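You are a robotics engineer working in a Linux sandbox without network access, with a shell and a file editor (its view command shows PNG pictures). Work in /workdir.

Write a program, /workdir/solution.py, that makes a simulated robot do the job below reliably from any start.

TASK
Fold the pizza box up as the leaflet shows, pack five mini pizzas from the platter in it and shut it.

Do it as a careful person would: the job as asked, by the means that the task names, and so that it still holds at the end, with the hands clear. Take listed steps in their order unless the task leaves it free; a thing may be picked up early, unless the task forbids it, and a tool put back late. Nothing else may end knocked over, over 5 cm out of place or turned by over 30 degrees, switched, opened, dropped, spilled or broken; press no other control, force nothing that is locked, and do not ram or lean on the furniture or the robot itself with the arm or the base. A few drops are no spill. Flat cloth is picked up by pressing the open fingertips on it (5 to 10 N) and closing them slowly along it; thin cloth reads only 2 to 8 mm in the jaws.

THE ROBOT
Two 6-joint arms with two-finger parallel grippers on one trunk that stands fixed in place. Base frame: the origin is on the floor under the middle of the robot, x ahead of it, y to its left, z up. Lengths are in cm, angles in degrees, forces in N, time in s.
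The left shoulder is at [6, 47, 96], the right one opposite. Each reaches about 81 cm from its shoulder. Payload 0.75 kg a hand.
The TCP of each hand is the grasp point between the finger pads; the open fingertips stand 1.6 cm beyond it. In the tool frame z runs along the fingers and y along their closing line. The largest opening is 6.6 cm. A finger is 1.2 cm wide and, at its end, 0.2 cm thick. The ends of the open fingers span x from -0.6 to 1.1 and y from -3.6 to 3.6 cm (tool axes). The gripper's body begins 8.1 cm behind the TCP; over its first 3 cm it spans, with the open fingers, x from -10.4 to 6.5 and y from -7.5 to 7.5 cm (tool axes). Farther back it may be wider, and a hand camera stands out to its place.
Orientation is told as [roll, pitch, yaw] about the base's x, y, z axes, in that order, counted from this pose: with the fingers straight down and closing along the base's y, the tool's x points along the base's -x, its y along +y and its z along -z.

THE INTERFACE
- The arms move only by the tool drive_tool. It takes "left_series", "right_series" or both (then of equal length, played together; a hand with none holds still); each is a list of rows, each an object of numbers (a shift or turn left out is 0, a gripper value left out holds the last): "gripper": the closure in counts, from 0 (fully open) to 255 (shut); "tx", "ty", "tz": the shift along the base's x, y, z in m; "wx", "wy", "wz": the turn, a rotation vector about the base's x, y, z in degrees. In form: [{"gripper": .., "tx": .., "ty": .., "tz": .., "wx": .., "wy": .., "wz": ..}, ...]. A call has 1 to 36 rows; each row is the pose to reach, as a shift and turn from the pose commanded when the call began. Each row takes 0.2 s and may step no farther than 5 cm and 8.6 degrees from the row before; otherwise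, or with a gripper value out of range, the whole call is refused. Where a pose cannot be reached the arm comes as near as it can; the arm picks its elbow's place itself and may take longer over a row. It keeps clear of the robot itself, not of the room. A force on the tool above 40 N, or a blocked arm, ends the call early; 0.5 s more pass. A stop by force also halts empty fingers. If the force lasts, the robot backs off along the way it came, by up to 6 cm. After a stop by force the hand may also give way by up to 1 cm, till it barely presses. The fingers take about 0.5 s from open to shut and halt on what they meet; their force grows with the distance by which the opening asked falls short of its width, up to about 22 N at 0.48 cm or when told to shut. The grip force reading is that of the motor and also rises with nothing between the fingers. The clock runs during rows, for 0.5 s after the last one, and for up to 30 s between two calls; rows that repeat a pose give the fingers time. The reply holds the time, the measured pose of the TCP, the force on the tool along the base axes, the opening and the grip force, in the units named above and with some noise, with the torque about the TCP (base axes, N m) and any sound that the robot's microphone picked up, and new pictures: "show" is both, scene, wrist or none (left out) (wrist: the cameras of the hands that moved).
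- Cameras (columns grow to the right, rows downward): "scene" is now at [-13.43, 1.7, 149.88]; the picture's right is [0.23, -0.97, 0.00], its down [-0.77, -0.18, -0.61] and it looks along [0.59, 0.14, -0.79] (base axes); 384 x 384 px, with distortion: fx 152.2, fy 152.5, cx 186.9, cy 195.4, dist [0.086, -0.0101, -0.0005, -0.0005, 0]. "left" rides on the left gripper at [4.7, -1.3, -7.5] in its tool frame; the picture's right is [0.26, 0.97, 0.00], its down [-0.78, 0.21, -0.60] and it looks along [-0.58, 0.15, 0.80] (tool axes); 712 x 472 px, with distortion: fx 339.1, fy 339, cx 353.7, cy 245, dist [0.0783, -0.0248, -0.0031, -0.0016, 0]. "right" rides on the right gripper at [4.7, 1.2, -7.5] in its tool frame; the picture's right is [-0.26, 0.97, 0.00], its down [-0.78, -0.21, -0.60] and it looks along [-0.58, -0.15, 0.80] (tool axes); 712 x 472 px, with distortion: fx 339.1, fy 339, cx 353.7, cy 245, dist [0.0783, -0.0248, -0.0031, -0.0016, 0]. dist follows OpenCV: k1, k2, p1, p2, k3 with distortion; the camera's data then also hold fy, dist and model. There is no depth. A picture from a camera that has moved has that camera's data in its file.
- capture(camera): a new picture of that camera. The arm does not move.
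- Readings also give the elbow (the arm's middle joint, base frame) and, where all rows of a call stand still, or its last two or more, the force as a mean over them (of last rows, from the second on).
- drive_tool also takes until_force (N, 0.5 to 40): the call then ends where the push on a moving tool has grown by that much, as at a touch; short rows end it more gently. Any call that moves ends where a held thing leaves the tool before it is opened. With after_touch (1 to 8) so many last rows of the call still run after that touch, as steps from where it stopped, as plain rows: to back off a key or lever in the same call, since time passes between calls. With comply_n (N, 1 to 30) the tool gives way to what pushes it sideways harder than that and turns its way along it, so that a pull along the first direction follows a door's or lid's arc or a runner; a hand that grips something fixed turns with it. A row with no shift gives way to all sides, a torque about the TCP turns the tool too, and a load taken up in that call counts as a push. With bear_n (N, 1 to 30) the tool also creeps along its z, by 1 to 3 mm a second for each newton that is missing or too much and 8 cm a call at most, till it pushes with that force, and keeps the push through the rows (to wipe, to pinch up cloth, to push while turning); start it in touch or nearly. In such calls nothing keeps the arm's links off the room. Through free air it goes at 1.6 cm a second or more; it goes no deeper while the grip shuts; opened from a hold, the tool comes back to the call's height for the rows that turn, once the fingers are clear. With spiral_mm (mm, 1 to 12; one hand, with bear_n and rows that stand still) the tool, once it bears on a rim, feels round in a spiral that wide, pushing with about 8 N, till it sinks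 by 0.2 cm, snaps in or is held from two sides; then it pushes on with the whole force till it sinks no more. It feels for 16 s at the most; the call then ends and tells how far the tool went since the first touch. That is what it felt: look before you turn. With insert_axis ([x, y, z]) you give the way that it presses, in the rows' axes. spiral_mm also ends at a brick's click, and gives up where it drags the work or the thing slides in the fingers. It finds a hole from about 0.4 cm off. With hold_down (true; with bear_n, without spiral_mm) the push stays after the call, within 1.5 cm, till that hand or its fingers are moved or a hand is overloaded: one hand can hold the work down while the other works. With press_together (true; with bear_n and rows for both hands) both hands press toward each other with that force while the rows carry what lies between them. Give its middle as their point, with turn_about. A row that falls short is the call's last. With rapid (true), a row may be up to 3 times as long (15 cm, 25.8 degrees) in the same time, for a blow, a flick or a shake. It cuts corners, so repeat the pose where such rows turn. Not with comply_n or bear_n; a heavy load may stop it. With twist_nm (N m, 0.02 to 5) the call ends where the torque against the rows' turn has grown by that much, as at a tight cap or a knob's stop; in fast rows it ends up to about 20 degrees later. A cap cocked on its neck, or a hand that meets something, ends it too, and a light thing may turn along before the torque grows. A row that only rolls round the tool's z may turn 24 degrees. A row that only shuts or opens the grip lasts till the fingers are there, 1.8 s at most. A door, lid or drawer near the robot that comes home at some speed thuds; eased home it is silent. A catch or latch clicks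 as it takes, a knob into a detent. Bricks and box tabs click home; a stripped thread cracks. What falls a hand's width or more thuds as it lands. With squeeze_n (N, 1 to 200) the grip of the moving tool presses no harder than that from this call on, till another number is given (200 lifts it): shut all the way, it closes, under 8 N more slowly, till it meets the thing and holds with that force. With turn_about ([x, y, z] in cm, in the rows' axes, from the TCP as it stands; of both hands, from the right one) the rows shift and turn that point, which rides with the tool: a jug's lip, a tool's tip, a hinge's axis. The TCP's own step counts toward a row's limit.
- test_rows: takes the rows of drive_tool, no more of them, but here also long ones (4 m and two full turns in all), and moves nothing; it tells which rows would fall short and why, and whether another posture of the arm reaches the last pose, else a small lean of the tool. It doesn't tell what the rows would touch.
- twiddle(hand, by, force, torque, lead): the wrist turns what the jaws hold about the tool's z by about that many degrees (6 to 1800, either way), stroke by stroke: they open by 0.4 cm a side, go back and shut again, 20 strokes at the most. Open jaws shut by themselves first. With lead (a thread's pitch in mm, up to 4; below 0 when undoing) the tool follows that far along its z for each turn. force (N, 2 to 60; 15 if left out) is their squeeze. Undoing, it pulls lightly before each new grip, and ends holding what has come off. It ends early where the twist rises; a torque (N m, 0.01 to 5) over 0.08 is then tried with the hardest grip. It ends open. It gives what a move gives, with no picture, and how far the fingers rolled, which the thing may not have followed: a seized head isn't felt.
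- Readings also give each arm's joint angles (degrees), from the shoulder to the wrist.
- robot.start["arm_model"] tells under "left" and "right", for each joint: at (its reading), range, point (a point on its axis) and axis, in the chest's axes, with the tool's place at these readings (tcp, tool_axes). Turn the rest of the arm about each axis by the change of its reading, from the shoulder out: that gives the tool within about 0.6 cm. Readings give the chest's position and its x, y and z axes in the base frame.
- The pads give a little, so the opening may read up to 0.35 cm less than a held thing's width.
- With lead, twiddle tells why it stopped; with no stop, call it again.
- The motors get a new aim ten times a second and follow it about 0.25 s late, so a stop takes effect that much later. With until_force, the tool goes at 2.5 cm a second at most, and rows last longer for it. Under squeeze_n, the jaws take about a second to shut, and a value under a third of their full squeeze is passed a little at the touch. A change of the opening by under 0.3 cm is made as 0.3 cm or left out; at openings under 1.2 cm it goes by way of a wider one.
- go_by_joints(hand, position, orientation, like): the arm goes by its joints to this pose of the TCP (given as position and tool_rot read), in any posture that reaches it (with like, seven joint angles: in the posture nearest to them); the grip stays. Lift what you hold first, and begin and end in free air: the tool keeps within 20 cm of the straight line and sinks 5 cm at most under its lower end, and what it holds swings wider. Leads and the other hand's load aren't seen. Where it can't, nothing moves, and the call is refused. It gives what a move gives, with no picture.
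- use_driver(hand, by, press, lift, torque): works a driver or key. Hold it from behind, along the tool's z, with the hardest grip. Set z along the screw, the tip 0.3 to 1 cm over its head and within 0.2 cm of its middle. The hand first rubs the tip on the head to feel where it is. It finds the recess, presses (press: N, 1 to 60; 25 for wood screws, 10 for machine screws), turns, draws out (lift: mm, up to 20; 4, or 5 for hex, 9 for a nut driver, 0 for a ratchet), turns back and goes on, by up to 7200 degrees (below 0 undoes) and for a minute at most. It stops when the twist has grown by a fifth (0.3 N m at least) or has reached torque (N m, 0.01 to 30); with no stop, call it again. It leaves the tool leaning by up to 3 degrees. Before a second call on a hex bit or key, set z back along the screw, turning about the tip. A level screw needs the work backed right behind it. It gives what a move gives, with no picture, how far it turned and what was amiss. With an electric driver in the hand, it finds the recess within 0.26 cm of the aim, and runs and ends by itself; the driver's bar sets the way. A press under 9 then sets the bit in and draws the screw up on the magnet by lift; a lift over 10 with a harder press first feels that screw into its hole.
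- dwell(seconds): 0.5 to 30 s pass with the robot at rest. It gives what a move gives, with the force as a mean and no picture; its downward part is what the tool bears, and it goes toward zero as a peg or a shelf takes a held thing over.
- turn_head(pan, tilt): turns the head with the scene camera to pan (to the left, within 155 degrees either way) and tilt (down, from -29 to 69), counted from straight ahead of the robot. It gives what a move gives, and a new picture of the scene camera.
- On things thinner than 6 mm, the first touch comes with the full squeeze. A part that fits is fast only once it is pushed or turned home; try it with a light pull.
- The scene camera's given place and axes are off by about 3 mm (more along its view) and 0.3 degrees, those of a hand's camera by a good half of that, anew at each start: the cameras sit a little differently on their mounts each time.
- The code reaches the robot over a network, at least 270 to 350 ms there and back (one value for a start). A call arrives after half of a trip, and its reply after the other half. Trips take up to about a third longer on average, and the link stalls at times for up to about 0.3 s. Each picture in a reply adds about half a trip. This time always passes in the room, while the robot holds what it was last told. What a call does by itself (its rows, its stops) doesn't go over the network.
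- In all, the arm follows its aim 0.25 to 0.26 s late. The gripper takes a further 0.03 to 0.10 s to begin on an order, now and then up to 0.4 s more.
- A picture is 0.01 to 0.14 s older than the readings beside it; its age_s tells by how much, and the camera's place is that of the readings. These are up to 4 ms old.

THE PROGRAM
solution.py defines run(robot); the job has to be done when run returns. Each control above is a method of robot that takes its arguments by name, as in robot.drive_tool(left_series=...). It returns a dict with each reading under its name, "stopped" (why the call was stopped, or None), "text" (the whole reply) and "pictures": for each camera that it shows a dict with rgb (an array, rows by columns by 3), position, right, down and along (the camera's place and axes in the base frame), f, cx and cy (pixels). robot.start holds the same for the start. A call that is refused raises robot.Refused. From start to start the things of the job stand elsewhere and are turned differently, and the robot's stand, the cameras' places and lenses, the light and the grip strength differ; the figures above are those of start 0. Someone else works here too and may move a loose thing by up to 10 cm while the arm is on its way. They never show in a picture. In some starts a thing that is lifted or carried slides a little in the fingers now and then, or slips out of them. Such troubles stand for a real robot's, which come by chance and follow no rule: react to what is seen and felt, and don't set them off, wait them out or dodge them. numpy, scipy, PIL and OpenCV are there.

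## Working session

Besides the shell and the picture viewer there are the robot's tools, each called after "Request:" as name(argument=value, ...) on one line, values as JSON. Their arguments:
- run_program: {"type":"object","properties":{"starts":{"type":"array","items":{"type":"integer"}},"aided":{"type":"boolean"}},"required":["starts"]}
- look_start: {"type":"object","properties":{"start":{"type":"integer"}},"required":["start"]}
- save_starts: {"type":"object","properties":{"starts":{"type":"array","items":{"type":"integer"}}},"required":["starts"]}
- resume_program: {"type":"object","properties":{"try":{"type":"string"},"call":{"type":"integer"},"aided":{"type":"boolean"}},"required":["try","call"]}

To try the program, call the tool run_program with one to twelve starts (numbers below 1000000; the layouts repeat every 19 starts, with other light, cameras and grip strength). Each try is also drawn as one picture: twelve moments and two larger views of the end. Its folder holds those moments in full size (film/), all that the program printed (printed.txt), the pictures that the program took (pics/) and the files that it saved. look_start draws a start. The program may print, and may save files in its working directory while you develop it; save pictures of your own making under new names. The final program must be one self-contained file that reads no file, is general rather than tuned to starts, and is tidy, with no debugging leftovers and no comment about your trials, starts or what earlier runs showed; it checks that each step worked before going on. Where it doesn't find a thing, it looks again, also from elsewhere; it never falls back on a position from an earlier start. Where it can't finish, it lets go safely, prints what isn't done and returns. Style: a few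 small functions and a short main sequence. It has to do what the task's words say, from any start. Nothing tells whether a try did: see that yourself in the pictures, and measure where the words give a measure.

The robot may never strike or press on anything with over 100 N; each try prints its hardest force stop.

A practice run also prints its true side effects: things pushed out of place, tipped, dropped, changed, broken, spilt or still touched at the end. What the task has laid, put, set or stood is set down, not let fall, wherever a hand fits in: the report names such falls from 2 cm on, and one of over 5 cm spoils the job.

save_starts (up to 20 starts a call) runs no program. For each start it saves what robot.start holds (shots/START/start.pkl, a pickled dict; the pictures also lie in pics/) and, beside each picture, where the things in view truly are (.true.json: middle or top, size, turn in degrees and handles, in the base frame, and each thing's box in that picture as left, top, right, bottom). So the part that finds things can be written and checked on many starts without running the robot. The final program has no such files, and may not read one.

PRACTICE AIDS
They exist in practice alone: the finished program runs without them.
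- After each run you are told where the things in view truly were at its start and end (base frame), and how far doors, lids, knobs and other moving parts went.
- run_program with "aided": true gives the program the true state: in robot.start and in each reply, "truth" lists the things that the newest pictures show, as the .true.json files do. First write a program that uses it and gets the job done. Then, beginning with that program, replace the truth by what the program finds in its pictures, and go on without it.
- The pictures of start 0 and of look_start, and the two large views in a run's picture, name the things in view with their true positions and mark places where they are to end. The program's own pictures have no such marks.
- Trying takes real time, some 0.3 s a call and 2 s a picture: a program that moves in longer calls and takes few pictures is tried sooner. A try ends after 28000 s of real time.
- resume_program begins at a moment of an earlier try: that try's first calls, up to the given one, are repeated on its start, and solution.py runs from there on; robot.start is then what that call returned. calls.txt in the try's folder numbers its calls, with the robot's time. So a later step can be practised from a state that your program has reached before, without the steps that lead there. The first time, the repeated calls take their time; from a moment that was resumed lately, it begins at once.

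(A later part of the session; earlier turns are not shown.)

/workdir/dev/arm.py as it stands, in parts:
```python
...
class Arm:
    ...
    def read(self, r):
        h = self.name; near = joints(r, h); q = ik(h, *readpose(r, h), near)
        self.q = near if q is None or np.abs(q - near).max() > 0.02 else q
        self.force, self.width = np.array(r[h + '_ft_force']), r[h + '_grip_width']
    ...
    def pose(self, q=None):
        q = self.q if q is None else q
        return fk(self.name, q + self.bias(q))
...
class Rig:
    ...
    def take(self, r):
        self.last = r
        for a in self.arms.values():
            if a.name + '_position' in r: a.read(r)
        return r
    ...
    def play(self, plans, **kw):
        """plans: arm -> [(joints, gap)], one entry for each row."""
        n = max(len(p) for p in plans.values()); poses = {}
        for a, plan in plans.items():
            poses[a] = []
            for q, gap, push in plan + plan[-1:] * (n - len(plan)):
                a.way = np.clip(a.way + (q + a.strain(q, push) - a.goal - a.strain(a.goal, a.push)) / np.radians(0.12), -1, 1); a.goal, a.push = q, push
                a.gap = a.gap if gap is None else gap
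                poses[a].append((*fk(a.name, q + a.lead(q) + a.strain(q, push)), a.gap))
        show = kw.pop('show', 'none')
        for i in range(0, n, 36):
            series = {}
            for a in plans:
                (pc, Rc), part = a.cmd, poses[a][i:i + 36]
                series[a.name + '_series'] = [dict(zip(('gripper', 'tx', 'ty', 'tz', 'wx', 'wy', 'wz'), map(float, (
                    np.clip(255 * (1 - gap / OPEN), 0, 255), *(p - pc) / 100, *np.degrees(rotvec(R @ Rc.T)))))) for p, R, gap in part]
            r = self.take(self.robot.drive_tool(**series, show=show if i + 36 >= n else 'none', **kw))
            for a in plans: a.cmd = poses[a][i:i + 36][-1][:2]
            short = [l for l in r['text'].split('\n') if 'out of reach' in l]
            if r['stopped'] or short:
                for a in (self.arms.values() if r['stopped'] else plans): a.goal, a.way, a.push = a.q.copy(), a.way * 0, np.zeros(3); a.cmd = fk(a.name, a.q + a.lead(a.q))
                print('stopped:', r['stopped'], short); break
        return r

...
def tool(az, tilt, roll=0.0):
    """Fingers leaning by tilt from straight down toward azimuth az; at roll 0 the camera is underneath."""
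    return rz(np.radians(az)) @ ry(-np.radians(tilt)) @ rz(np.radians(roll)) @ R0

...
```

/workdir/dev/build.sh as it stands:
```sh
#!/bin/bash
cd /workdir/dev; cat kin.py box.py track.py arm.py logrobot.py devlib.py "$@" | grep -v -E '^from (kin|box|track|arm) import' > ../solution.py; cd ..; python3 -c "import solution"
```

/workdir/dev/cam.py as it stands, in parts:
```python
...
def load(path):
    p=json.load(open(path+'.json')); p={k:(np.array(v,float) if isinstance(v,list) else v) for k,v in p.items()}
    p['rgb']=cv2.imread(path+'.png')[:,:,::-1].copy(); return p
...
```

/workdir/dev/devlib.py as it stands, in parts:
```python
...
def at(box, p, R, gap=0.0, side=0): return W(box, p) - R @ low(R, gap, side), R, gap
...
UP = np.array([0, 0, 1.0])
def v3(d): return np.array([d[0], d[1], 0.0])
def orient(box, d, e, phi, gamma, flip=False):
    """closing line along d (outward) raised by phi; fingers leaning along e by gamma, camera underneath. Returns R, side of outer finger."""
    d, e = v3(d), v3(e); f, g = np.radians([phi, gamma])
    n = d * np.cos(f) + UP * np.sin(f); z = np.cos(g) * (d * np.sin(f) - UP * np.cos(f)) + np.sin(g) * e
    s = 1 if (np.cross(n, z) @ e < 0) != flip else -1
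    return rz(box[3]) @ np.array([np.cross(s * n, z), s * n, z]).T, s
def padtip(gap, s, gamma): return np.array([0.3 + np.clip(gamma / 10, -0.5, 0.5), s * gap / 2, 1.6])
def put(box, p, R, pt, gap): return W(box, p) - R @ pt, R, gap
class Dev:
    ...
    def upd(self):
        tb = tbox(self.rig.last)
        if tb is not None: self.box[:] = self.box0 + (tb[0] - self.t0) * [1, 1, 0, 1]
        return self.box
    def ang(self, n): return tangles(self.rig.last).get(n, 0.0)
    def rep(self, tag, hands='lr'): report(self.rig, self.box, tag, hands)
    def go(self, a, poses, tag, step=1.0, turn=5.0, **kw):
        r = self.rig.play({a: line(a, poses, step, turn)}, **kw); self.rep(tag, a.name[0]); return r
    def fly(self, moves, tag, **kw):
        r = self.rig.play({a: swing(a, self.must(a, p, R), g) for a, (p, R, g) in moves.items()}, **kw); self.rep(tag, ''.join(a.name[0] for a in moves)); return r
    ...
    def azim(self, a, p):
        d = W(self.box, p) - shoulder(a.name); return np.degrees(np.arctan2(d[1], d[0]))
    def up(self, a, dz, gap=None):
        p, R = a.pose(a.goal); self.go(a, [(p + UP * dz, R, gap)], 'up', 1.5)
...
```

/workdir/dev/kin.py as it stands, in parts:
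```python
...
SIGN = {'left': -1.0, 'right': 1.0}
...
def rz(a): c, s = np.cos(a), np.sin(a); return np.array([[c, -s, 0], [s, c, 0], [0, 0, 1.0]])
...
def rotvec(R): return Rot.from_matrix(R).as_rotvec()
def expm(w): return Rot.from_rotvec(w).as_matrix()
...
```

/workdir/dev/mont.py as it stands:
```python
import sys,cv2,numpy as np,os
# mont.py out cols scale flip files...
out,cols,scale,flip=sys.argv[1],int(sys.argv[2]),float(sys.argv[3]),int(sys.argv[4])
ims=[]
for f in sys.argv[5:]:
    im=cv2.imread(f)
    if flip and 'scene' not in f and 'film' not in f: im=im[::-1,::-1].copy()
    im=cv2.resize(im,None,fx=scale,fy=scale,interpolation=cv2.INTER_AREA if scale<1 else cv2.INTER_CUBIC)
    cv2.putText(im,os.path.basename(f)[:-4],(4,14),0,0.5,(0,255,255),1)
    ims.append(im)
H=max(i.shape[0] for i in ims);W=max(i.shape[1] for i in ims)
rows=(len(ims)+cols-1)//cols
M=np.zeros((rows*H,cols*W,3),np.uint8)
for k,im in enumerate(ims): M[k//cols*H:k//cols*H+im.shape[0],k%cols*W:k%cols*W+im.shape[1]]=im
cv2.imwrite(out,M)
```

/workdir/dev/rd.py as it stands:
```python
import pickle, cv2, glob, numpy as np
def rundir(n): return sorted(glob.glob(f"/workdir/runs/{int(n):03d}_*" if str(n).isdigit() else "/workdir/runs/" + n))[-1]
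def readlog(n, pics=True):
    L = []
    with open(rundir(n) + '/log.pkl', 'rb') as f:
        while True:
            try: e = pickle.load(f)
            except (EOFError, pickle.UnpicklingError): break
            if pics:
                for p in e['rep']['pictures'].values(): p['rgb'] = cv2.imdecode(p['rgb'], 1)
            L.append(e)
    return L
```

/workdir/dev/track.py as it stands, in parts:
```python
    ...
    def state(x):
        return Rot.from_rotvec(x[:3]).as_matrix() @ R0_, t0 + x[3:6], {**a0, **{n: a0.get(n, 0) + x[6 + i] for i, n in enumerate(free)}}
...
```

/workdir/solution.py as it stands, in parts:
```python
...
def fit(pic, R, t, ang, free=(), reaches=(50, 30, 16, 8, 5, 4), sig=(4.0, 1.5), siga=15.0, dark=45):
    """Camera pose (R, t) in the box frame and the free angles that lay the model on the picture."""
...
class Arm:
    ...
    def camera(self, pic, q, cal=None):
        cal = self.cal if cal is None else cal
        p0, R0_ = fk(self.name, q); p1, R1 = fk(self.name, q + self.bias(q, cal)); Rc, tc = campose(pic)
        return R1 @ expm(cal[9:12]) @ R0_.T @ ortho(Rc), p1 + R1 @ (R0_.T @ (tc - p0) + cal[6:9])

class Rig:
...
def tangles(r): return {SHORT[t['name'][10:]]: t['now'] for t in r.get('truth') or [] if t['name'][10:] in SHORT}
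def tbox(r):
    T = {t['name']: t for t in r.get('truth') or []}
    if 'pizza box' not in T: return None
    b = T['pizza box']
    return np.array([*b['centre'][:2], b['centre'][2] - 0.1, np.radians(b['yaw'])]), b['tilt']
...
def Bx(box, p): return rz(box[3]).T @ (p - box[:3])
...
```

```bash
cd /workdir/dev; cat > exp8.py <<'E'
def run(robot):
    D = Dev(robot, 1500, '/workdir/runs/010_start12/state.pkl'); L, Rr, box = D.L, D.R, D.box
    F = lambda f: (rz(box[3]) @ np.array(f, float),)
    def hold(a, u, v, f, tilt=38):
        Rh = tool(D.azim(a, [u, v, 0]) + 10 * SIGN[a.name], tilt); a.side = 0
        D.fly({a: at(box, [u, v, 7], Rh)}, 'above')
        D.go(a, [at(box, [u, v, 1.0], Rh), at(box, [u, v, 0.3], Rh), at(box, [u, v, 0.3], Rh) + F([0, 0, -f])], 'hold'); D.upd()
    def lift(a, name, h, d, e, Ln, gamma, beta, pre, ths):
        D.upd(); h, d3 = np.array([*h, 0.15]), v3(d)
        def arc(th):
            t = np.radians(th); return h + (d3 * np.cos(t) + UP * np.sin(t)) * Ln + (d3 * np.sin(t) - UP * np.cos(t)) * 0.15
        R, k = orient(box, d, e, -beta, gamma); a.side = k; G = 6.0; pt = padtip(G, k, gamma)
        P = lambda p, g=G: put(box, p, R, pt, g)
        D.fly({a: P(arc(0) + d3 * 0.6 + UP * 7)}, 'above')
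        o = arc(0) + d3 * 0.55
        D.go(a, [P(o + UP), P(o), P(o) + F([0, 0, -4])], 'down')
        D.go(a, [P(arc(0)) + F(-d3 * pre - 4 * UP)] * 3, 'preload', 0.3)
        for th in ths:
            t = np.radians(th)
            D.go(a, [P(arc(th)) + F(-pre * (d3 * np.cos(t) + UP * np.sin(t) * 0.5))], 'arc %.0f' % th, 3)
            if th > 14 and D.ang(name) < 1.5: break
        p, _ = a.pose(a.goal); B = rz(box[3])
        D.go(a, [(p + B @ (d3 * 0.5 + UP * 0.5), R, G), (p + B @ (d3 * 2.5 + UP * 0.5), R, G), (p + B @ (d3 * 2.5 + UP * 4), R, G)], 'release')
        return D.ang(name) > 5
    def spring(a, name, h, d, e, Ln, gamma, tops):
        h, d3 = np.array([*h, 0.15]), v3(d)
        R, k = orient(box, d, e, -10, gamma); a.side = k; G = 6.6; pt = padtip(G, k, gamma)
        P = lambda p, g=G: put(box, p, R, pt, g)
        def arc(th):
            t = np.radians(th); o = d3 * np.sin(t) - UP * np.cos(t); r = d3 * np.cos(t) + UP * np.sin(t)
            return h + r * (Ln - 0.1) + o * 0.15 - UP * min(1.2, Ln * np.sin(t) - 0.1) if th < 85 else h + r * (Ln - 1.2) + o * 0.15
        for top in tops:
            D.upd(); th0 = D.ang(name); a0 = arc(th0) + d3 * 0.8; hi = a0 * [1, 1, 0] + UP * 8
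            path = [P(hi), P(a0)] + [P(arc(th)) for th in np.linspace(th0, top, 7)]
            D.go(a, path + path[-1:] * 2, 'push %d' % top)
            D.go(a, path[-2:2:-1] + [P(a0 + UP * 2), P(hi)], 'back')
        D.rig.take(D.robot.dwell(seconds=5)); D.rep('dwell', '')
    hold(Rr, 4, 2, 24)
    if lift(L, 'side-', (-9.65, 2), (-1, 0), (0, -1), 4.8, 0, 6, 14, [4, 8, 12, 16, 22, 30, 40]): spring(L, 'side-', (-9.65, 2), (-1, 0), (0, -1), 4.8, 0, (70, 90, 110, 130))
    D.fly({L: at(box, [0, 22, 14], tool(-70, 20))}, 'away'); D.up(Rr, 6); D.fly({Rr: at(box, [0, -22, 14], tool(70, 20))}, 'away'); D.upd()
    hold(L, 8, 6, 15, 30)
    if lift(Rr, 'fear+', (11.5, -9.83), (0, -1), (1, 0), 5.9, 15, 20, 5, [3, 6, 10, 15, 22, 30, 40]): spring(Rr, 'fear+', (11.5, -9.83), (0, -1), (1, 0), 5.9, 20, (70, 90, 110, 130))
    D.fly({Rr: at(box, [0, -22, 14], tool(70, 20))}, 'away'); D.up(L, 6); D.upd()
    G = 6.5; gam = 22; v0 = 5
    def pin(phi, G, z=0.3):
        R, k = orient(box, (1, 0), (0, -1), phi, gam); L.side = k
        return put(box, [8.45, v0, z], R, padtip(G, -k, gam), G)
    D.fly({L: pin(-4, G, 6)}, 'pinch above')
    D.go(L, [pin(-4, G, 1), pin(-4, G), pin(-4, G) + F([0, 0, -18])], 'pinch down')
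    pp = lambda phi: pin(phi, 6.0)[:2] + (0.0,) + F([0, 0, -18])
    D.go(L, [pp(-4)] * 5, 'pinch squeeze', squeeze_n=14)
    for phi in (-1, 2, 6, 10, 16, 24):
        D.go(L, [pp(phi)], 'pinch %d' % phi, turn=3)
        if L.width < 4: break
    p, R = L.pose(L.goal); D.go(L, [(p, R, 6.6)] * 2 + [(p + UP * 5, R, 6.6)], 'open', squeeze_n=200)
E
./build.sh exp8.py
```

```text
(no output)
```

Request:
resume_program(try="010_start12", call=17, aided=true)

```text
start 12: the program crashed; ended at 88 s after 12 calls; force stops 0; side effects: pizza box is still touched; picture: runs/013_start12/film.png
truly, at the start (base frame, cm): pizza box middle [40.1, 6.6, 74.1], turned -1.0 degrees; mini pizza middle [35.9, -25.5, 76.0], turned -84.0 degrees; pizza box inside top [40.1, 6.8, 74.3], turned -1.0 degrees; mini pizza middle [43.7, -29.0, 76.0], turned 136.0 degrees; mini pizza middle [28.6, -31.5, 76.0], turned -14.0 degrees; mini pizza middle [44.2, -38.4, 76.0], turned 66.0 degrees; mini pizza middle [36.4, -35.0, 76.0], turned -154.0 degrees; pizza box left front ear middle [27.9, -5.9, 74.1], turned to -0.0 degrees (shut 90.0, open 0.0); pizza box left side middle [28.1, 6.8, 74.1], turned to 0.0 degrees (shut 90.0, open 0.0); pizza box front wall middle [39.9, -6.0, 74.1], turned to -0.0 degrees (shut 90.0, open 0.0); pizza box wall top middle [39.9, -8.7, 74.1], turned to -0.0 degrees (shut 90.0, open 0.0); pizza box inner wall middle [39.9, -11.4, 74.1], turned to 0.0 degrees (shut 90.0, open 0.0); pizza box left back ear middle [28.3, 19.3, 74.1], turned to 0.0 degrees (shut 90.0, open 0.0); pizza box right front ear middle [52.0, -6.3, 74.1], turned to -0.0 degrees (shut 90.0, open 0.0); pizza box back wall middle [40.3, 19.2, 74.1], turned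 to -0.0 degrees (shut 90.0, open 0.0); pizza box right side middle [52.2, 6.4, 74.1], turned to 0.0 degrees (shut 90.0, open 0.0)
truly, at the end (base frame, cm): pizza box middle [40.4, 6.5, 74.1], turned -1.0 degrees; mini pizza middle [35.9, -25.5, 76.0], turned -84.0 degrees; pizza box inside top [40.4, 6.6, 74.3], turned -1.0 degrees; mini pizza middle [43.7, -29.0, 76.0], turned 136.0 degrees; mini pizza middle [28.6, -31.5, 76.0], turned -14.0 degrees; mini pizza middle [44.2, -38.4, 76.0], turned 66.0 degrees; mini pizza middle [36.4, -35.0, 76.0], turned -154.0 degrees; pizza box right side middle [52.5, 6.3, 74.2], turned to 0.0 degrees (shut 90.0, open 0.0); pizza box back wall middle [40.6, 19.0, 74.1], turned to 0.0 degrees (shut 90.0, open 0.0); pizza box right back ear middle [52.6, 18.8, 74.2], turned to 0.0 degrees (shut 90.0, open 0.0); pizza box front wall middle [40.2, -6.1, 74.2], turned to 0.0 degrees (shut 90.0, open 0.0); pizza box lid middle [40.8, 31.1, 74.1], turned to -0.0 degrees (shut 90.0, open 0.0); pizza box left side middle [28.3, 6.7, 74.1], turned to 0.0 degrees (shut 90.0, open 0.0); pizza box right front ear middle [52.2, -6.5, 74.2], turned to 0.0 degrees (shut 90.0, open 0.0); pizza box wall top middle [40.1, -8.8, 74.2], turned to -0.0 degrees (shut 90.0, open 0.0); pizza box left back ear middle [28.6, 19.2, 74.2], turned to 0.0 degrees (shut 90.0, open 0.0)
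truly, parts that move: pizza box left front ear turns from 90 (shut) to 0 (open) degrees: -0 at the start, -0 to -0 on the way, 0 at the end; pizza box left side turns from 90 (shut) to 0 (open) degrees: 0 at the start, 0 to 0 on the way, 0 at the end; pizza box front wall turns from 90 (shut) to 0 (open) degrees: -0 at the start, -0 to -0 on the way, 0 at the end; pizza box wall top turns from 90 (shut) to 0 (open) degrees: -0 at the start, -0 to -0 on the way, -0 at the end; pizza box inner wall turns from 90 (shut) to 0 (open) degrees: 0 at the start, 0 to 0 on the way, -0 at the end; pizza box left back ear turns from 90 (shut) to 0 (open) degrees: 0 at the start, 0 to 0 on the way, 0 at the end; pizza box right front ear turns from 90 (shut) to 0 (open) degrees: -0 at the start, -0 to -0 on the way, 0 at the end; pizza box back wall turns from 90 (shut) to 0 (open) degrees: -0 at the start, -0 to -0 on the way, 0 at the end
8  2] w0.0| box [-0.1 -0.5  0.1] -1 t0 
2 hold | r [3.87 2.05 0.52] e[-0.13  0.05  0.22] F[ 2  2 24] w0.0| box [ 0.  -0.5  0.1] -1 t0 
3 above | l [-15.12   2.15   7.09] e[0.05 0.15 0.1 ] F[-3  6  1] w6.0| box [-0.1 -0.5  0.1] -1 t0 
4 down | l [-15.14   2.1   -0.07] e[-0.01  0.1  -0.05] F[-2  2 10] w6.0| box [-0.1 -0.5  0.1] -1 t0 
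5 preload | l [-14.52   2.09  -0.02] e[ 0.06  0.09 -0.  ] F[-20  11   8] w6.0| box [ 0.  -0.6  0.1] -1 t0 
6 arc 4 | l [-14.38   2.18   0.12] e[ 0.19  0.18 -0.21] F[-11  -1  -5] w6.0| box [ 0.1 -0.6  0.1] -1 t0 
7 arc 8 | l [-14.36   2.2    0.14] e[ 0.21  0.2  -0.51] F[-10  -3  -9] w6.0| box [ 0.1 -0.6  0.1] -1 t0 
8 arc 12 | l [-14.31   2.6    0.34] e[ 0.2   0.6  -0.65] F[-11  -1 -10] w6.0| box [ 0.1 -0.6  0.1] -1 t0 
9 arc 16 | l [-14.25   2.66   0.52] e[ 0.18  0.66 -0.79] F[-11  -1 -11] w6.0| box [ 0.1 -0.6  0.1] -1 t0 
10 release | l [-17.04   1.97   5.31] e[-0.1  -0.03 -0.  ] F[ 0 -1 -5] w6.0| box [ 0.1 -0.6  0.1] -1 t0 
11 away | l [-0.07 22.05 13.93] e[ 0.05  0.09 -0.07] F[ 7 -2 -2] w0.0| box [ 0.1 -0.6  0.1] -1 t0 
Traceback (most recent call last):
  File "solution.py", line 501, in run
    D.fly({L: at(box, [0, 22, 14], tool(-70, 20))}, 'away'); D.up(Rr, 6); D.fly({Rr: at(box, [0, -22, 14], tool(70, 20))}, 'away'); D.upd()
                                                             ~~~~^^^^^^^
  File "solution.py", line 459, in up
    p, R = a.pose(a.goal); self.go(a, [(p + UP * dz, R, gap)], 'up', 1.5)
                           ~~~~~~~^^^^^^^^^^^^^^^^^^^^^^^^^^^^^^^^^^^^^^^
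  File "solution.py", line 449, in go
    r = self.rig.play({a: line(a, poses, step, turn)}, **kw); self.rep(tag, a.name[0]); return r
  File "solution.py", line 275, in play
    r = self.take(self.robot.drive_tool(**series, show=show if i + 36 >= n else 'none', **kw))
                  ~~~~~~~~~~~~~~~~~~~~~^^^^^^^^^^^^^^^^^^^^^^^^^^^^^^^^^^^^^^^^^^^^^^^^^^^^^^
  File "solution.py", line 354, in call
    try: rep = getattr(self.r, name)(**kw)
               ~~~~~~~~~~~~~~~~~~~~~^^^^^^
Refused: row 1 steps farther than a row can; nothing moved
```

```bash
cd /workdir; cat runs/013_start12/printed.txt | head -30
```

```text
1 above | r [3.78 1.97 6.96] e[-0.22 -0.03 -0.04] F[-6 -8  2] w0.0| box [-0.1 -0.5  0.1] -1 t0 
2 hold | r [3.87 2.05 0.52] e[-0.13  0.05  0.22] F[ 2  2 24] w0.0| box [ 0.  -0.5  0.1] -1 t0 
3 above | l [-15.12   2.15   7.09] e[0.05 0.15 0.1 ] F[-3  6  1] w6.0| box [-0.1 -0.5  0.1] -1 t0 
4 down | l [-15.14   2.1   -0.07] e[-0.01  0.1  -0.05] F[-2  2 10] w6.0| box [-0.1 -0.5  0.1] -1 t0 
5 preload | l [-14.52   2.09  -0.02] e[ 0.06  0.09 -0.  ] F[-20  11   8] w6.0| box [ 0.  -0.6  0.1] -1 t0 
6 arc 4 | l [-14.38   2.18   0.12] e[ 0.19  0.18 -0.21] F[-11  -1  -5] w6.0| box [ 0.1 -0.6  0.1] -1 t0 
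7 arc 8 | l [-14.36   2.2    0.14] e[ 0.21  0.2  -0.51] F[-10  -3  -9] w6.0| box [ 0.1 -0.6  0.1] -1 t0 
8 arc 12 | l [-14.31   2.6    0.34] e[ 0.2   0.6  -0.65] F[-11  -1 -10] w6.0| box [ 0.1 -0.6  0.1] -1 t0 
9 arc 16 | l [-14.25   2.66   0.52] e[ 0.18  0.66 -0.79] F[-11  -1 -11] w6.0| box [ 0.1 -0.6  0.1] -1 t0 
10 release | l [-17.04   1.97   5.31] e[-0.1  -0.03 -0.  ] F[ 0 -1 -5] w6.0| box [ 0.1 -0.6  0.1] -1 t0 
11 away | l [-0.07 22.05 13.93] e[ 0.05  0.09 -0.07] F[ 7 -2 -2] w0.0| box [ 0.1 -0.6  0.1] -1 t0 
Traceback (most recent call last):
  File "solution.py", line 501, in run
    D.fly({L: at(box, [0, 22, 14], tool(-70, 20))}, 'away'); D.up(Rr, 6); D.fly({Rr: at(box, [0, -22, 14], tool(70, 20))}, 'away'); D.upd()
                                                             ~~~~^^^^^^^
  File "solution.py", line 459, in up
    p, R = a.pose(a.goal); self.go(a, [(p + UP * dz, R, gap)], 'up', 1.5)
                           ~~~~~~~^^^^^^^^^^^^^^^^^^^^^^^^^^^^^^^^^^^^^^^
  File "solution.py", line 449, in go
    r = self.rig.play({a: line(a, poses, step, turn)}, **kw); self.rep(tag, a.name[0]); return r
  File "solution.py", line 275, in play
    r = self.take(self.robot.drive_tool(**series, show=show if i + 36 >= n else 'none', **kw))
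                  ~~~~~~~~~~~~~~~~~~~~~^^^^^^^^^^^^^^^^^^^^^^^^^^^^^^^^^^^^^^^^^^^^^^^^^^^^^^
  File "solution.py", line 354, in call
    try: rep = getattr(self.r, name)(**kw)
               ~~~~~~~~~~~~~~~~~~~~~^^^^^^
```

```bash
cd /workdir/dev; python3 - <<'E'
s=open('arm.py').read()
s=s.replace("""        show = kw.pop('show', 'none')
""","""        show = kw.pop('show', 'none'); fine = {a: [] for a in plans}
        for i in range(n):
            was = {a: poses[a][i - 1] if i else a.cmd for a in plans}
            k = int(max(max(np.linalg.norm(poses[a][i][0] - was[a][0]) / 4.8, np.linalg.norm(rotvec(poses[a][i][1] @ was[a][1].T)) / 0.145) for a in plans)) + 1
            for a in plans:
                (p0, Ra), (p1, Rb, gap) = was[a][:2], poses[a][i]
                fine[a] += [(p0 + (p1 - p0) * j / k, expm(rotvec(Rb @ Ra.T) * j / k) @ Ra, gap) for j in range(1, k + 1)]
        poses, n = fine, len(fine[a])
""")
open('arm.py','w').write(s)
s=open('exp8.py').read()
s=s.replace("'preload', 0.3)","'preload', 0.3, show='wrist')").replace("'arc %.0f' % th, 3)","'arc %.0f' % th, 3, show='wrist' if th in (8, 16, 22) else 'none')").replace("if th > 14 and","if th > 20 and").replace("'down')","'down', show='wrist')")
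s=s.replace("    def rep(","    def rep(")
open('exp8.py','w').write(s)
s=open('devlib.py').read()
s=s.replace("""    def ang(self, n): return""","""    def ang(self, n): return""")
open('devlib.py','w').write(s)
E
./build.sh exp8.py
```

```text
(no output)
```

Request:
resume_program(try="010_start12", call=17, aided=true)

```text
start 12: the program crashed; ended at 143 s after 33 calls; force stops 0; side effects: pizza box is still touched; picture: runs/014_start12/film.png
truly, at the start (base frame, cm): pizza box middle [40.1, 6.6, 74.1], turned -1.0 degrees; mini pizza middle [35.9, -25.5, 76.0], turned -84.0 degrees; pizza box inside top [40.1, 6.8, 74.3], turned -1.0 degrees; mini pizza middle [43.7, -29.0, 76.0], turned 136.0 degrees; mini pizza middle [28.6, -31.5, 76.0], turned -14.0 degrees; mini pizza middle [44.2, -38.4, 76.0], turned 66.0 degrees; mini pizza middle [36.4, -35.0, 76.0], turned -154.0 degrees; pizza box left front ear middle [27.9, -5.9, 74.1], turned to -0.0 degrees (shut 90.0, open 0.0); pizza box left side middle [28.1, 6.8, 74.1], turned to 0.0 degrees (shut 90.0, open 0.0); pizza box front wall middle [39.9, -6.0, 74.1], turned to -0.0 degrees (shut 90.0, open 0.0); pizza box wall top middle [39.9, -8.7, 74.1], turned to -0.0 degrees (shut 90.0, open 0.0); pizza box inner wall middle [39.9, -11.4, 74.1], turned to 0.0 degrees (shut 90.0, open 0.0); pizza box left back ear middle [28.3, 19.3, 74.1], turned to 0.0 degrees (shut 90.0, open 0.0); pizza box right front ear middle [52.0, -6.3, 74.1], turned to -0.0 degrees (shut 90.0, open 0.0); pizza box back wall middle [40.3, 19.2, 74.1], turned to -0.0 degrees (shut 90.0, open 0.0); pizza box right side middle [52.2, 6.4, 74.1], turned to 0.0 degrees (shut 90.0, open 0.0)
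truly, at the end (base frame, cm): pizza box middle [40.0, 6.0, 74.1], turned -1.0 degrees; mini pizza middle [35.9, -25.5, 76.0], turned -84.0 degrees; pizza box inside top [40.0, 6.1, 74.3], turned -1.0 degrees; mini pizza middle [43.7, -29.0, 76.0], turned 136.0 degrees; mini pizza middle [28.6, -31.5, 76.0], turned -14.0 degrees; mini pizza middle [44.2, -38.4, 76.0], turned 66.0 degrees; mini pizza middle [36.4, -35.0, 76.0], turned -154.0 degrees; pizza box right side middle [52.1, 5.7, 74.2], turned to 0.0 degrees (shut 90.0, open 0.0); pizza box right front ear middle [51.9, -5.8, 76.5], turned to 53.8 degrees (shut 90.0, open 0.0); pizza box back wall middle [40.3, 18.5, 74.1], turned to 0.0 degrees (shut 90.0, open 0.0); pizza box front wall middle [39.8, -6.6, 74.2], turned to 0.0 degrees (shut 90.0, open 0.0); pizza box wall top middle [39.7, -9.4, 74.2], turned to -0.0 degrees (shut 90.0, open 0.0); pizza box inner wall middle [39.7, -12.0, 74.2], turned to -0.0 degrees (shut 90.0, open 0.0); pizza box right lid wing middle [51.6, 30.7, 74.2], turned to 0.0 degrees (shut 90.0, open 0.0); pizza box lid middle [40.5, 30.6, 74.2], turned to -0.0 degrees (shut 90.0, open 0.0); pizza box left side middle [28.0, 6.2, 74.2], turned to 0.0 degrees (shut 90.0, open 0.0)
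truly, parts that move: pizza box left front ear turns from 90 (shut) to 0 (open) degrees: -0 at the start, -0 to -0 on the way, 0 at the end; pizza box left side turns from 90 (shut) to 0 (open) degrees: 0 at the start, 0 to 0 on the way, 0 at the end; pizza box front wall turns from 90 (shut) to 0 (open) degrees: -0 at the start, -0 to -0 on the way, 0 at the end; pizza box wall top turns from 90 (shut) to 0 (open) degrees: -0 at the start, -0 to -0 on the way, -0 at the end; pizza box inner wall turns from 90 (shut) to 0 (open) degrees: 0 at the start, 0 to 0 on the way, -0 at the end; pizza box left back ear turns from 90 (shut) to 0 (open) degrees: 0 at the start, 0 to 0 on the way, 0 at the end; pizza box right front ear turns from 90 (shut) to 0 (open) degrees: -0 at the start, -0 to 106.1 on the way, 53.8 at the end; pizza box back wall turns from 90 (shut) to 0 (open) degrees: -0 at the start, -0 to -0 on the way, 0 at the end
| r [ 11.42 -15.68   1.57] e[-0.08  0.16  0.14] F[ 2 -2 -4] w6.1| box [-0.1 -0.4  0.1] -1 t0 fear+:13.5
24 arc 22 | r [ 11.41 -15.53   2.18] e[-0.09  0.1   0.06] F[ 0 -3 -3] w6.1| box [-0.1 -0.4  0.1] -1 t0 fear+:19.6
25 arc 30 | r [ 11.42 -15.08   3.12] e[-0.08  0.21  0.24] F[-1 -4 -2] w6.1| box [-0.1 -0.4  0.1] -1 t0 fear+:29.5
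26 arc 40 | r [ 11.43 -14.56   3.99] e[-0.07  0.14  0.25] F[ 3 -1 -5] w6.0| box [-0.1 -0.4  0.1] -1 t0 fear+:39.3
27 release | r [ 11.63 -17.06   7.92] e[0.13 0.13 0.18] F[ 1  1 -4] w6.0| box [-0.1 -0.4  0.1] -1 t0 fear+:14.7
28 push 70 | r [ 11.82 -12.53   4.32] e[ 0.32 -0.33  0.02] F[ -8 -10   1] w6.6| box [-0.1 -0.5  0.1] -1 t0 fear+:63.8
29 back | r [ 11.51 -16.39   8.13] e[0.01 0.13 0.17] F[ 1  1 -4] w6.6| box [-0.1 -0.5  0.1] -1 t0 fear+:30.3
30 push 90 | r [ 11.82 -10.57   4.75] e[ 0.32 -0.35 -0.06] F[ -9 -11   1] w6.6| box [-0.1 -0.5  0.1] -1 t0 fear+:84.4
31 back | r [ 11.52 -15.95   8.32] e[0.02 0.   0.37] F[ 0  2 -4] w6.6| box [-0.1 -0.5  0.1] -1 t0 fear+:41.8
32 push 110 | r [11.76 -8.87  4.66] e[ 0.26 -0.26  0.08] F[-10 -13   2] w6.6| box [-0.1 -0.5  0.1] -1 t0 fear+:106.1
33 back | r [ 11.55 -15.3    8.14] e[ 0.05 -0.01  0.19] F[ 1  1 -4] w6.6| box [-0.1 -0.5  0.1] -1 t0 fear+:53.8
Traceback (most recent call last):
  File "solution.py", line 510, in run
    if lift(Rr, 'fear+', (11.5, -9.83), (0, -1), (1, 0), 5.9, 15, 20, 5, [3, 6, 10, 15, 22, 30, 40]): spring(Rr, 'fear+', (11.5, -9.83), (0, -1), (1, 0), 5.9, 20, (70, 90, 110, 130))
                                                                                                      ~~~~~~^^^^^^^^^^^^^^^^^^^^^^^^^^^^^^^^^^^^^^^^^^^^^^^^^^^^^^^^^^^^^^^^^^^^^^^^^^
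  File "solution.py", line 503, in spring
    D.go(a, path + path[-1:] * 2, 'push %d' % top)
    ~~~~^^^^^^^^^^^^^^^^^^^^^^^^^^^^^^^^^^^^^^^^^^
  File "solution.py", line 456, in go
    r = self.rig.play({a: line(a, poses, step, turn)}, **kw); self.rep(tag, a.name[0]); return r
                          ~~~~^^^^^^^^^^^^^^^^^^^^^^
  File "solution.py", line 298, in line
    if not inlim(q): raise Trouble('%s hand cannot reach %s' % (a.name, np.round(p)))
                     ^^^^^^^^^^^^^^^^^^^^^^^^^^^^^^^^^^^^^^^^^^^^^^^^^^^^^^^^^^^^^^^^
<run_path>.Trouble: right hand cannot reach [52.  2. 80.]
```

```bash
cd /workdir; cat runs/014_start12/printed.txt | head -30; ls runs/014_start12/pics | grep png
```

```text
1 above | r [3.78 1.97 6.96] e[-0.22 -0.03 -0.04] F[-6 -8  2] w0.0| box [-0.1 -0.5  0.1] -1 t0 
2 hold | r [3.87 2.05 0.52] e[-0.13  0.05  0.22] F[ 2  2 24] w0.0| box [ 0.  -0.5  0.1] -1 t0 
3 above | l [-15.12   2.15   7.09] e[0.05 0.15 0.1 ] F[-3  6  1] w6.0| box [-0.1 -0.5  0.1] -1 t0 
4 down | l [-15.18   2.14  -0.07] e[-0.05  0.14 -0.06] F[ 0  0 10] w6.0| box [-0.1 -0.5  0.1] -1 t0 
5 preload | l [-14.55   2.08  -0.02] e[ 0.03  0.08 -0.  ] F[-18  11   6] w6.0| box [ 0.  -0.6  0.1] -1 t0 
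6 arc 4 | l [-14.44   2.36   0.13] e[ 0.14  0.37 -0.19] F[-13   4  -5] w6.0| box [ 0.  -0.6  0.1] -1 t0 
7 arc 8 | l [-14.41   2.37   0.17] e[ 0.16  0.37 -0.49] F[-12  -1  -9] w6.0| box [ 0.  -0.6  0.1] -1 t0 
8 arc 12 | l [-14.35   2.56   0.28] e[ 0.16  0.56 -0.71] F[-11   0 -11] w6.0| box [ 0.  -0.6  0.1] -1 t0 
9 arc 16 | l [-14.29   2.61   0.48] e[ 0.15  0.61 -0.84] F[-10   0 -11] w6.0| box [ 0.  -0.6  0.1] -1 t0 
10 arc 22 | l [-14.14   2.73   0.88] e[ 0.15  0.73 -0.92] F[-11  -1 -12] w6.0| box [ 0.1 -0.6  0.1] -1 t0 
11 release | l [-16.88   1.97   5.82] e[-0.1  -0.03  0.02] F[ 0  0 -5] w6.0| box [ 0.1 -0.6  0.1] -1 t0 
12 away | l [-0.07 22.19 14.06] e[0.05 0.23 0.06] F[ 6 -2 -2] w0.0| box [ 0.1 -0.6  0.1] -1 t0 
13 up | r [3.95 2.07 6.64] e[0.05 0.07 0.34] F[ 0  2 -4] w0.0| box [-0.3 -1.1  0.2] -1 t0 
14 away | r [ -0.11 -22.01  14.05] e[-0.11 -0.01  0.05] F[ 6  4 -3] w0.0| box [-0.3 -1.1  0.2] -1 t0 
15 above | l [7.89 6.04 7.02] e[-0.11  0.04  0.02] F[-5  4  2] w0.0| box [-0.1 -0.5  0.2] -1 t0 
16 hold | l [8.   6.03 0.31] e[0.   0.03 0.01] F[ 0  0 16] w0.0| box [-0.1 -0.6  0.1] -1 t0 
17 above | r [ 11.46 -16.64   7.01] e[-0.04 -0.07  0.1 ] F[-7 -5  2] w6.0| box [-0.1 -0.5  0.1] -1 t0 
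18 down | r [ 11.44 -16.72   0.17] e[-0.06 -0.2   0.26] F[-7 -6 14] w6.0| box [-0.1 -0.5  0.1] -1 t0 
19 preload | r [ 11.56 -16.39   0.16] e[ 0.06 -0.37  0.26] F[-10 -14  13] w6.1| box [-0.1 -0.5  0.1] -1 t0 
20 arc 3 | r [ 11.35 -15.88   0.2 ] e[-0.14  0.12 -0.01] F[ 1 -2 -5] w6.1| box [-0.1 -0.5  0.1] -1 t0 fear+:0.4
21 arc 6 | r [ 11.38 -15.89   0.42] e[-0.12  0.11 -0.09] F[ 2 -3 -6] w6.1| box [-0.1 -0.5  0.1] -1 t0 fear+:2.3
22 arc 10 | r [ 11.4 -15.8   1. ] e[-0.1   0.14  0.07] F[ 1 -2 -4] w6.1| box [-0.1 -0.4  0.1] -1 t0 fear+:7.7
23 arc 15 | r [ 11.42 -15.68   1.57] e[-0.08  0.16  0.14] F[ 2 -2 -4] w6.1| box [-0.1 -0.4  0.1] -1 t0 fear+:13.5
24 arc 22 | r [ 11.41 -15.53   2.18] e[-0.09  0.1   0.06] F[ 0 -3 -3] w6.1| box [-0.1 -0.4  0.1] -1 t0 fear+:19.6
25 arc 30 | r [ 11.42 -15.08   3.12] e[-0.08  0.21  0.24] F[-1 -4 -2] w6.1| box [-0.1 -0.4  0.1] -1 t0 fear+:29.5
26 arc 40 | r [ 11.43 -14.56   3.99] e[-0.07  0.14  0.25] F[ 3 -1 -5] w6.0| box [-0.1 -0.4  0.1] -1 t0 fear+:39.3
27 release | r [ 11.63 -17.06   7.92] e[0.13 0.13 0.18] F[ 1  1 -4] w6.0| box [-0.1 -0.4  0.1] -1 t0 fear+:14.7
28 push 70 | r [ 11.82 -12.53   4.32] e[ 0.32 -0.33  0.02] F[ -8 -10   1] w6.6| box [-0.1 -0.5  0.1] -1 t0 fear+:63.8
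29 back | r [ 11.51 -16.39   8.13] e[0.01 0.13 0.17] F[ 1  1 -4] w6.6| box [-0.1 -0.5  0.1] -1 t0 fear+:30.3
30 push 90 | r [ 11.82 -10.57   4.75] e[ 0.32 -0.35 -0.06] F[ -9 -11   1] w6.6| box [-0.1 -0.5  0.1] -1 t0 fear+:84.4
027_scene.png
032_left.png
034_left.png
036_left.png
039_left.png
040_left.png
051_right.png
053_right.png
059_right.png
```

```bash
cd /workdir; python3 dev/mont.py tmp/a.png 2 1.0 0 runs/014_start12/pics/032_left.png runs/014_start12/pics/034_left.png runs/014_start12/pics/036_left.png runs/014_start12/pics/040_left.png
```

```text
(no output)
```

View /workdir/tmp/a.png

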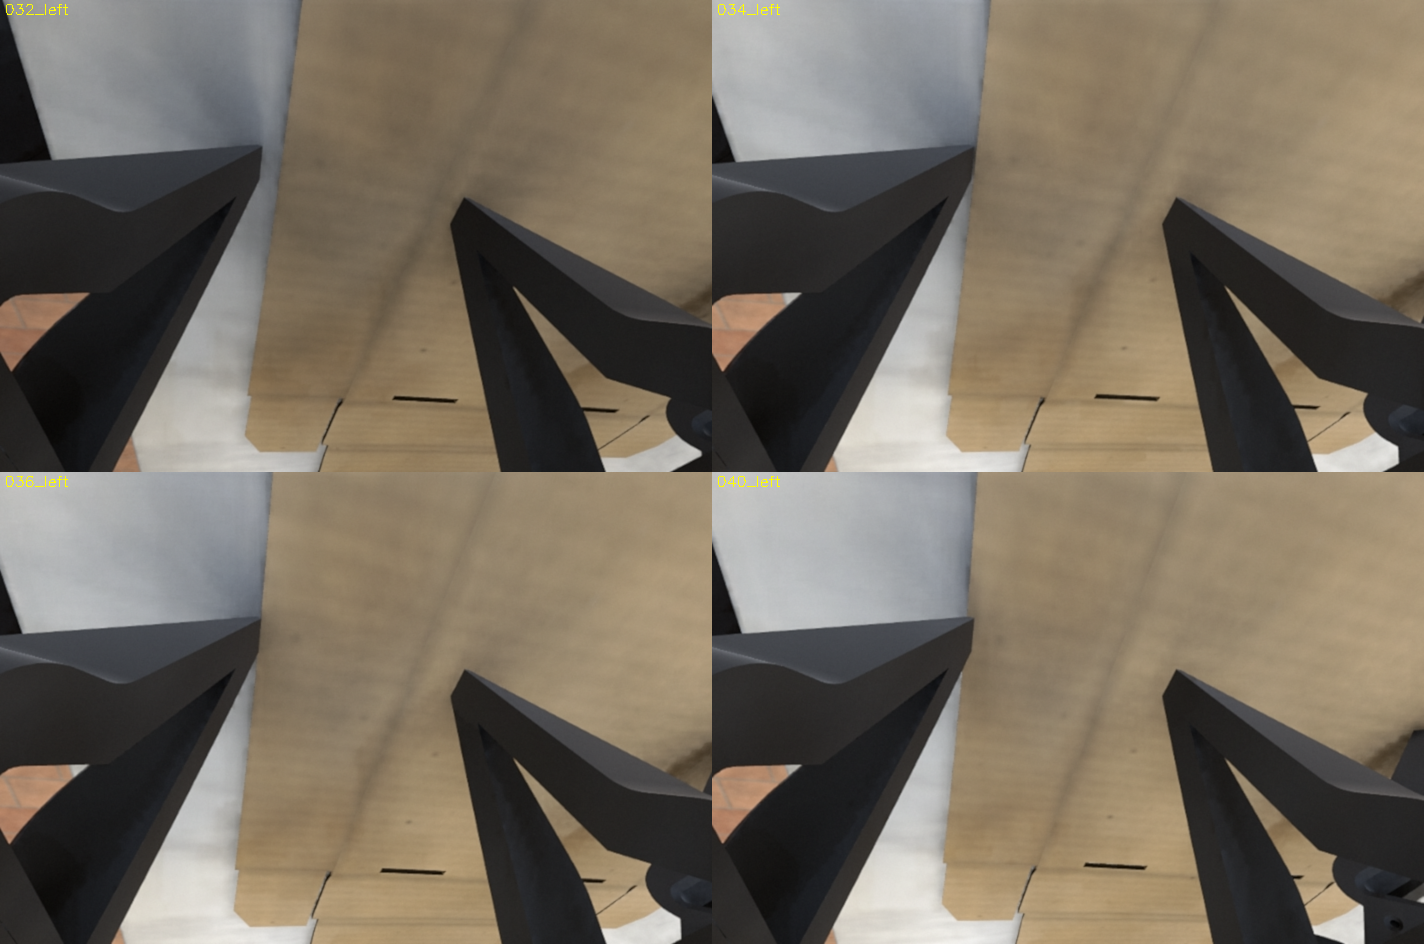

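```bash
cd /workdir/dev; cat > an6.py <<'E'
import sys; sys.path.insert(0,'/workdir')
from solution import *
from rd import readlog
Lg=readlog('014_start12')
(box,t0),st=pickle.load(open('/workdir/runs/010_start12/state.pkl','rb'))
class Rb: start=Lg[0]['rep']
rig=Rig(Rb)
for h,a in rig.arms.items(): vars(a).update(st[h])
for e in Lg[1:]:
    r=e['rep']; rig.take(r)
    for h,pic in r['pictures'].items():
        if h=='scene': continue
        a=rig.arms[h]; tb=tbox(r); b=box+(tb[0]-t0)*[1,1,0,1]; B=rz(b[3]); Rc,tc=a.camera(pic,a.q)
        ang=tangles(r)
        R,t,an,info=fit(pic,B.T@Rc,B.T@(tc-b[:3]),ang,free=('side-',) if h=='left' else (),reaches=(16,8,5,4),sig=(2,.5))
        p,Rt=a.pose(); tip=p+Rt@np.array([0.3,(1 if (Rt[:,1]@B[:,0]<0) else -1)*a.width/2,1.6]); loc=Rc.T@(tip-tc)
        print(e['n'],h,'read tip',Bx(b,tip),'seen tip',t+R@loc,'rot',np.degrees(rotvec(R@(B.T@Rc).T)),info['good'],round(info['rms'],2),an.get('side-'),np.sqrt(np.diag(info['cov'])[3:]))
print([t for t in Lg[10]['rep']['truth'] if 'box' in t['name']][:4]); print(Lg[10]['rep']['text'])
E
python3 an6.py
```

```text
4 left read tip [-15.05   2.14  -0.06] seen tip [-14.96   2.17  -0.05] rot [-0.12  0.04 -0.14] 51 0.69 -0.9605096606020075 [0.07 0.29 0.27 2.83]
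5 left read tip [-14.53   2.18  -0.  ] seen tip [-14.51   2.15  -0.03] rot [-0.24  0.09 -0.1 ] 49 0.74 0.22439787644191825 [0.07 0.31 0.26 3.01]
7 left read tip [-14.39   2.46   0.18] seen tip [-14.4    2.44   0.19] rot [-0.17  0.11 -0.09] 49 0.77 0.2711731142948125 [0.07 0.34 0.24 3.07]
9 left read tip [-14.27   2.7    0.49] seen tip [-14.28   2.78   0.37] rot [-0.42  0.01 -0.05] 50 0.74 -0.9808784622129166 [0.07 0.29 0.14 3.12]
10 left read tip [-14.21   2.83   0.89] seen tip [-14.19   2.66   0.89] rot [-0.32  0.15 -0.1 ] 44 0.73 3.8782881966676843 [0.08 0.26 0.2  2.32]
18 right read tip [ 11.93 -16.53   0.38] seen tip [ 12.   -16.45   0.41] rot [-0.05 -0.07  0.55] 32 0.53 None [0.19 0.2  0.16]
19 right read tip [ 12.04 -16.2    0.36] seen tip [ 12.06 -16.1    0.46] rot [-0.11 -0.25  0.45] 35 0.56 None [0.19 0.18 0.19]
24 right read tip [11.87 -9.72  4.46] seen tip [11.79 -9.57  4.6 ] rot [ 0.07 -0.2   0.36] 46 0.58 None [0.19 0.22 0.2 ]
[{'name': 'pizza box', 'centre': [40.4, 6.5, 74.1], 'size': [19.3, 20.3, 0.3], 'yaw': -1.0, 'tilt': 0, 'foot_top_z': [74.0, 74.3]}, {'name': 'pizza box inside', 'top': [40.4, 6.6, 74.3], 'size': [16.6, 16.6], 'yaw': -1.0}, {'name': 'pizza box left side', 'centre': [28.3, 6.7, 74.2], 'moves': 'turns', 'axis': [0.02, 1.0, 0.0], 'pivot': [30.7, 6.6, 74.1], 'now': 0.0, 'shut_open': [90.0, 0.0]}, {'name': 'pizza box right side', 'centre': [52.5, 6.3, 74.2], 'moves': 'turns', 'axis': [-0.02, -1.0, 0.0], 'pivot': [50.0, 6.3, 74.1], 'now': 0.0, 'shut_open': [90.0, 0.0]}]
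clock: 83.5
left_position: [28.89, 8.86, 76.79]
left_tool_rot: [5.3, -0.7, -86.8]
left_ft_force: [-11.0, -0.8, -12.0]
left_torque: [-0.25, -0.72, -0.03]
left_grip_width: 6.01
left_finger_force: 0.0
left_joint angles: [61.0, 34.3, 0.0, 99.6, -6.5, 43.5, -21.2]
left_elbow: [16.6, 27.91, 117.4]
right_position: [44.03, 7.9, 75.64]
right_tool_rot: [3.2, -35.5, 60.2]
right_ft_force: [2.5, 0.4, 25.1]
right_torque: [0.4, 1.43, 0.38]
right_grip_width: 0.0
right_finger_force: 16.5
right_joint angles: [53.1, 59.8, 0.0, 58.3, 15.8, 27.9, -20.0]
right_elbow: [23.41, -23.89, 106.02]
left joints allow a turn about the tool's z of: [150.0, -190.0]
chest position: [-0.04, 0.01, 95.99]
chest axes: [[1.0, 0.0, 0.0005], [0.0, 1.0, 0.0], [-0.0005, 0.0, 1.0]]
head pan, tilt: [-8.0, 59.3]
```

```bash
cd /workdir/dev
cat >> devlib.py <<'E'
def Fb(box, f): return (rz(box[3]) @ np.array(f, float),)
def hold(D, a, u, v, f, tilt=38, daz=10):
    box = D.box; Rh = tool(D.azim(a, [u, v, 0]) + daz * SIGN[a.name], tilt); a.side = 0
    D.fly({a: at(box, [u, v, 7], Rh)}, 'above')
    D.go(a, [at(box, [u, v, 1.0], Rh), at(box, [u, v, 0.3], Rh), at(box, [u, v, 0.3], Rh) + Fb(box, [0, 0, -f])], 'hold'); D.upd()
def lift(D, a, name, h, d, e, Ln, gamma, beta, pre, ths, release=True):
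    box = D.upd(); h, d3 = np.array([*h, 0.15]), v3(d); F = lambda f: Fb(box, f)
    def arc(th):
        t = np.radians(th); return h + (d3 * np.cos(t) + UP * np.sin(t)) * Ln + (d3 * np.sin(t) - UP * np.cos(t)) * 0.15
    R, k = orient(box, d, e, -beta, gamma); a.side = k; G = 6.0; pt = padtip(G, k, gamma)
    P = lambda p, g=G: put(box, p, R, pt, g)
    D.fly({a: P(arc(0) + d3 * 0.6 + UP * 7)}, 'above')
    o = arc(0) + d3 * 0.55
    D.go(a, [P(o + UP), P(o), P(o) + F([0, 0, -3])], 'down')
    D.go(a, [P(arc(0)) + F(-d3 * pre - 3 * UP)] * 3, 'preload', 0.3)
    for th in ths:
        t = np.radians(th)
        D.go(a, [P(arc(th)) + F(-pre * (d3 * np.cos(t) + UP * np.sin(t) * 0.5))], 'arc %.0f' % th, 0.5)
        if th > 14 and D.ang(name) < 1.5: break
    p, _ = a.pose(a.goal); B = rz(box[3])
    if release: D.go(a, [(p + B @ (d3 * 0.5 + UP * 0.5), R, G), (p + B @ (d3 * 2.5 + UP * 0.5), R, G), (p + B @ (d3 * 2.5 + UP * 4), R, G)], 'release')
    return D.ang(name) > 5
def pinch(D, a, name, h, d, e, Ln, gam, sq, press, phis):
    box = D.upd(); G = 6.5; c = np.array([*h, 0.3]) + v3(d) * (Ln + 0.45 - G)
    def pin(phi, G, z=0.0):
        R, k = orient(box, d, e, phi, gam); a.side = k
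        return put(box, c + UP * z, R, padtip(G, -k, gam), G)
    D.fly({a: pin(-4, G, 6)}, 'pinch above')
    D.go(a, [pin(-4, G, 1), pin(-4, G), pin(-4, G) + Fb(box, [0, 0, -press])], 'pinch down')
    pp = lambda phi: pin(phi, 6.0)[:2] + (0.0,) + Fb(box, [0, 0, -press])
    D.go(a, [pp(-4)] * 5, 'pinch squeeze', squeeze_n=sq)
    for phi in phis:
        D.go(a, [pp(phi)], 'pinch %d' % phi, turn=3)
        if a.width < 4 or (phi > 8 and D.ang(name) < 1): break
    p, R = a.pose(a.goal); D.go(a, [(p, R, 6.6)] * 2 + [(p + UP * 5, R, 6.6)], 'open', squeeze_n=200)
    return D.ang(name) > 5
E
cat > exp9.py <<'E'
def run(robot):
    D = Dev(robot, 1500, '/workdir/runs/010_start12/state.pkl'); L, Rr, box = D.L, D.R, D.box
    for sq, press in ((10, 15), (16, 22)):
        if pinch(D, L, 'side-', (-9.65, 3), (-1, 0), (0, -1), 4.8, 0, sq, press, (-1, 2, 6, 10, 16, 24, 32)): break
    for sq, press in ((10, 15), (16, 22)):
        if pinch(D, L, 'side+', (9.65, 5), (1, 0), (0, -1), 4.8, 20, sq, press, (-1, 2, 6, 10, 16, 24, 32)): break
    D.fly({L: (np.array([36, 22, 98.]), tool(-90, 40), 6.6)}, 'look')
    Rc = D.rig.take(D.robot.capture(camera='left'))
    for yaw, gap in ((0, 6.6), (90, 6.6), (180, 0), (135, 0)):
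        D.fly({Rr: (np.array([36, -8, 84.]), tool(yaw - 90, 0), gap)}, 'pose')
        D.rig.take(D.robot.capture(camera='left'))
E
./build.sh exp9.py
```

```text
(no output)
```

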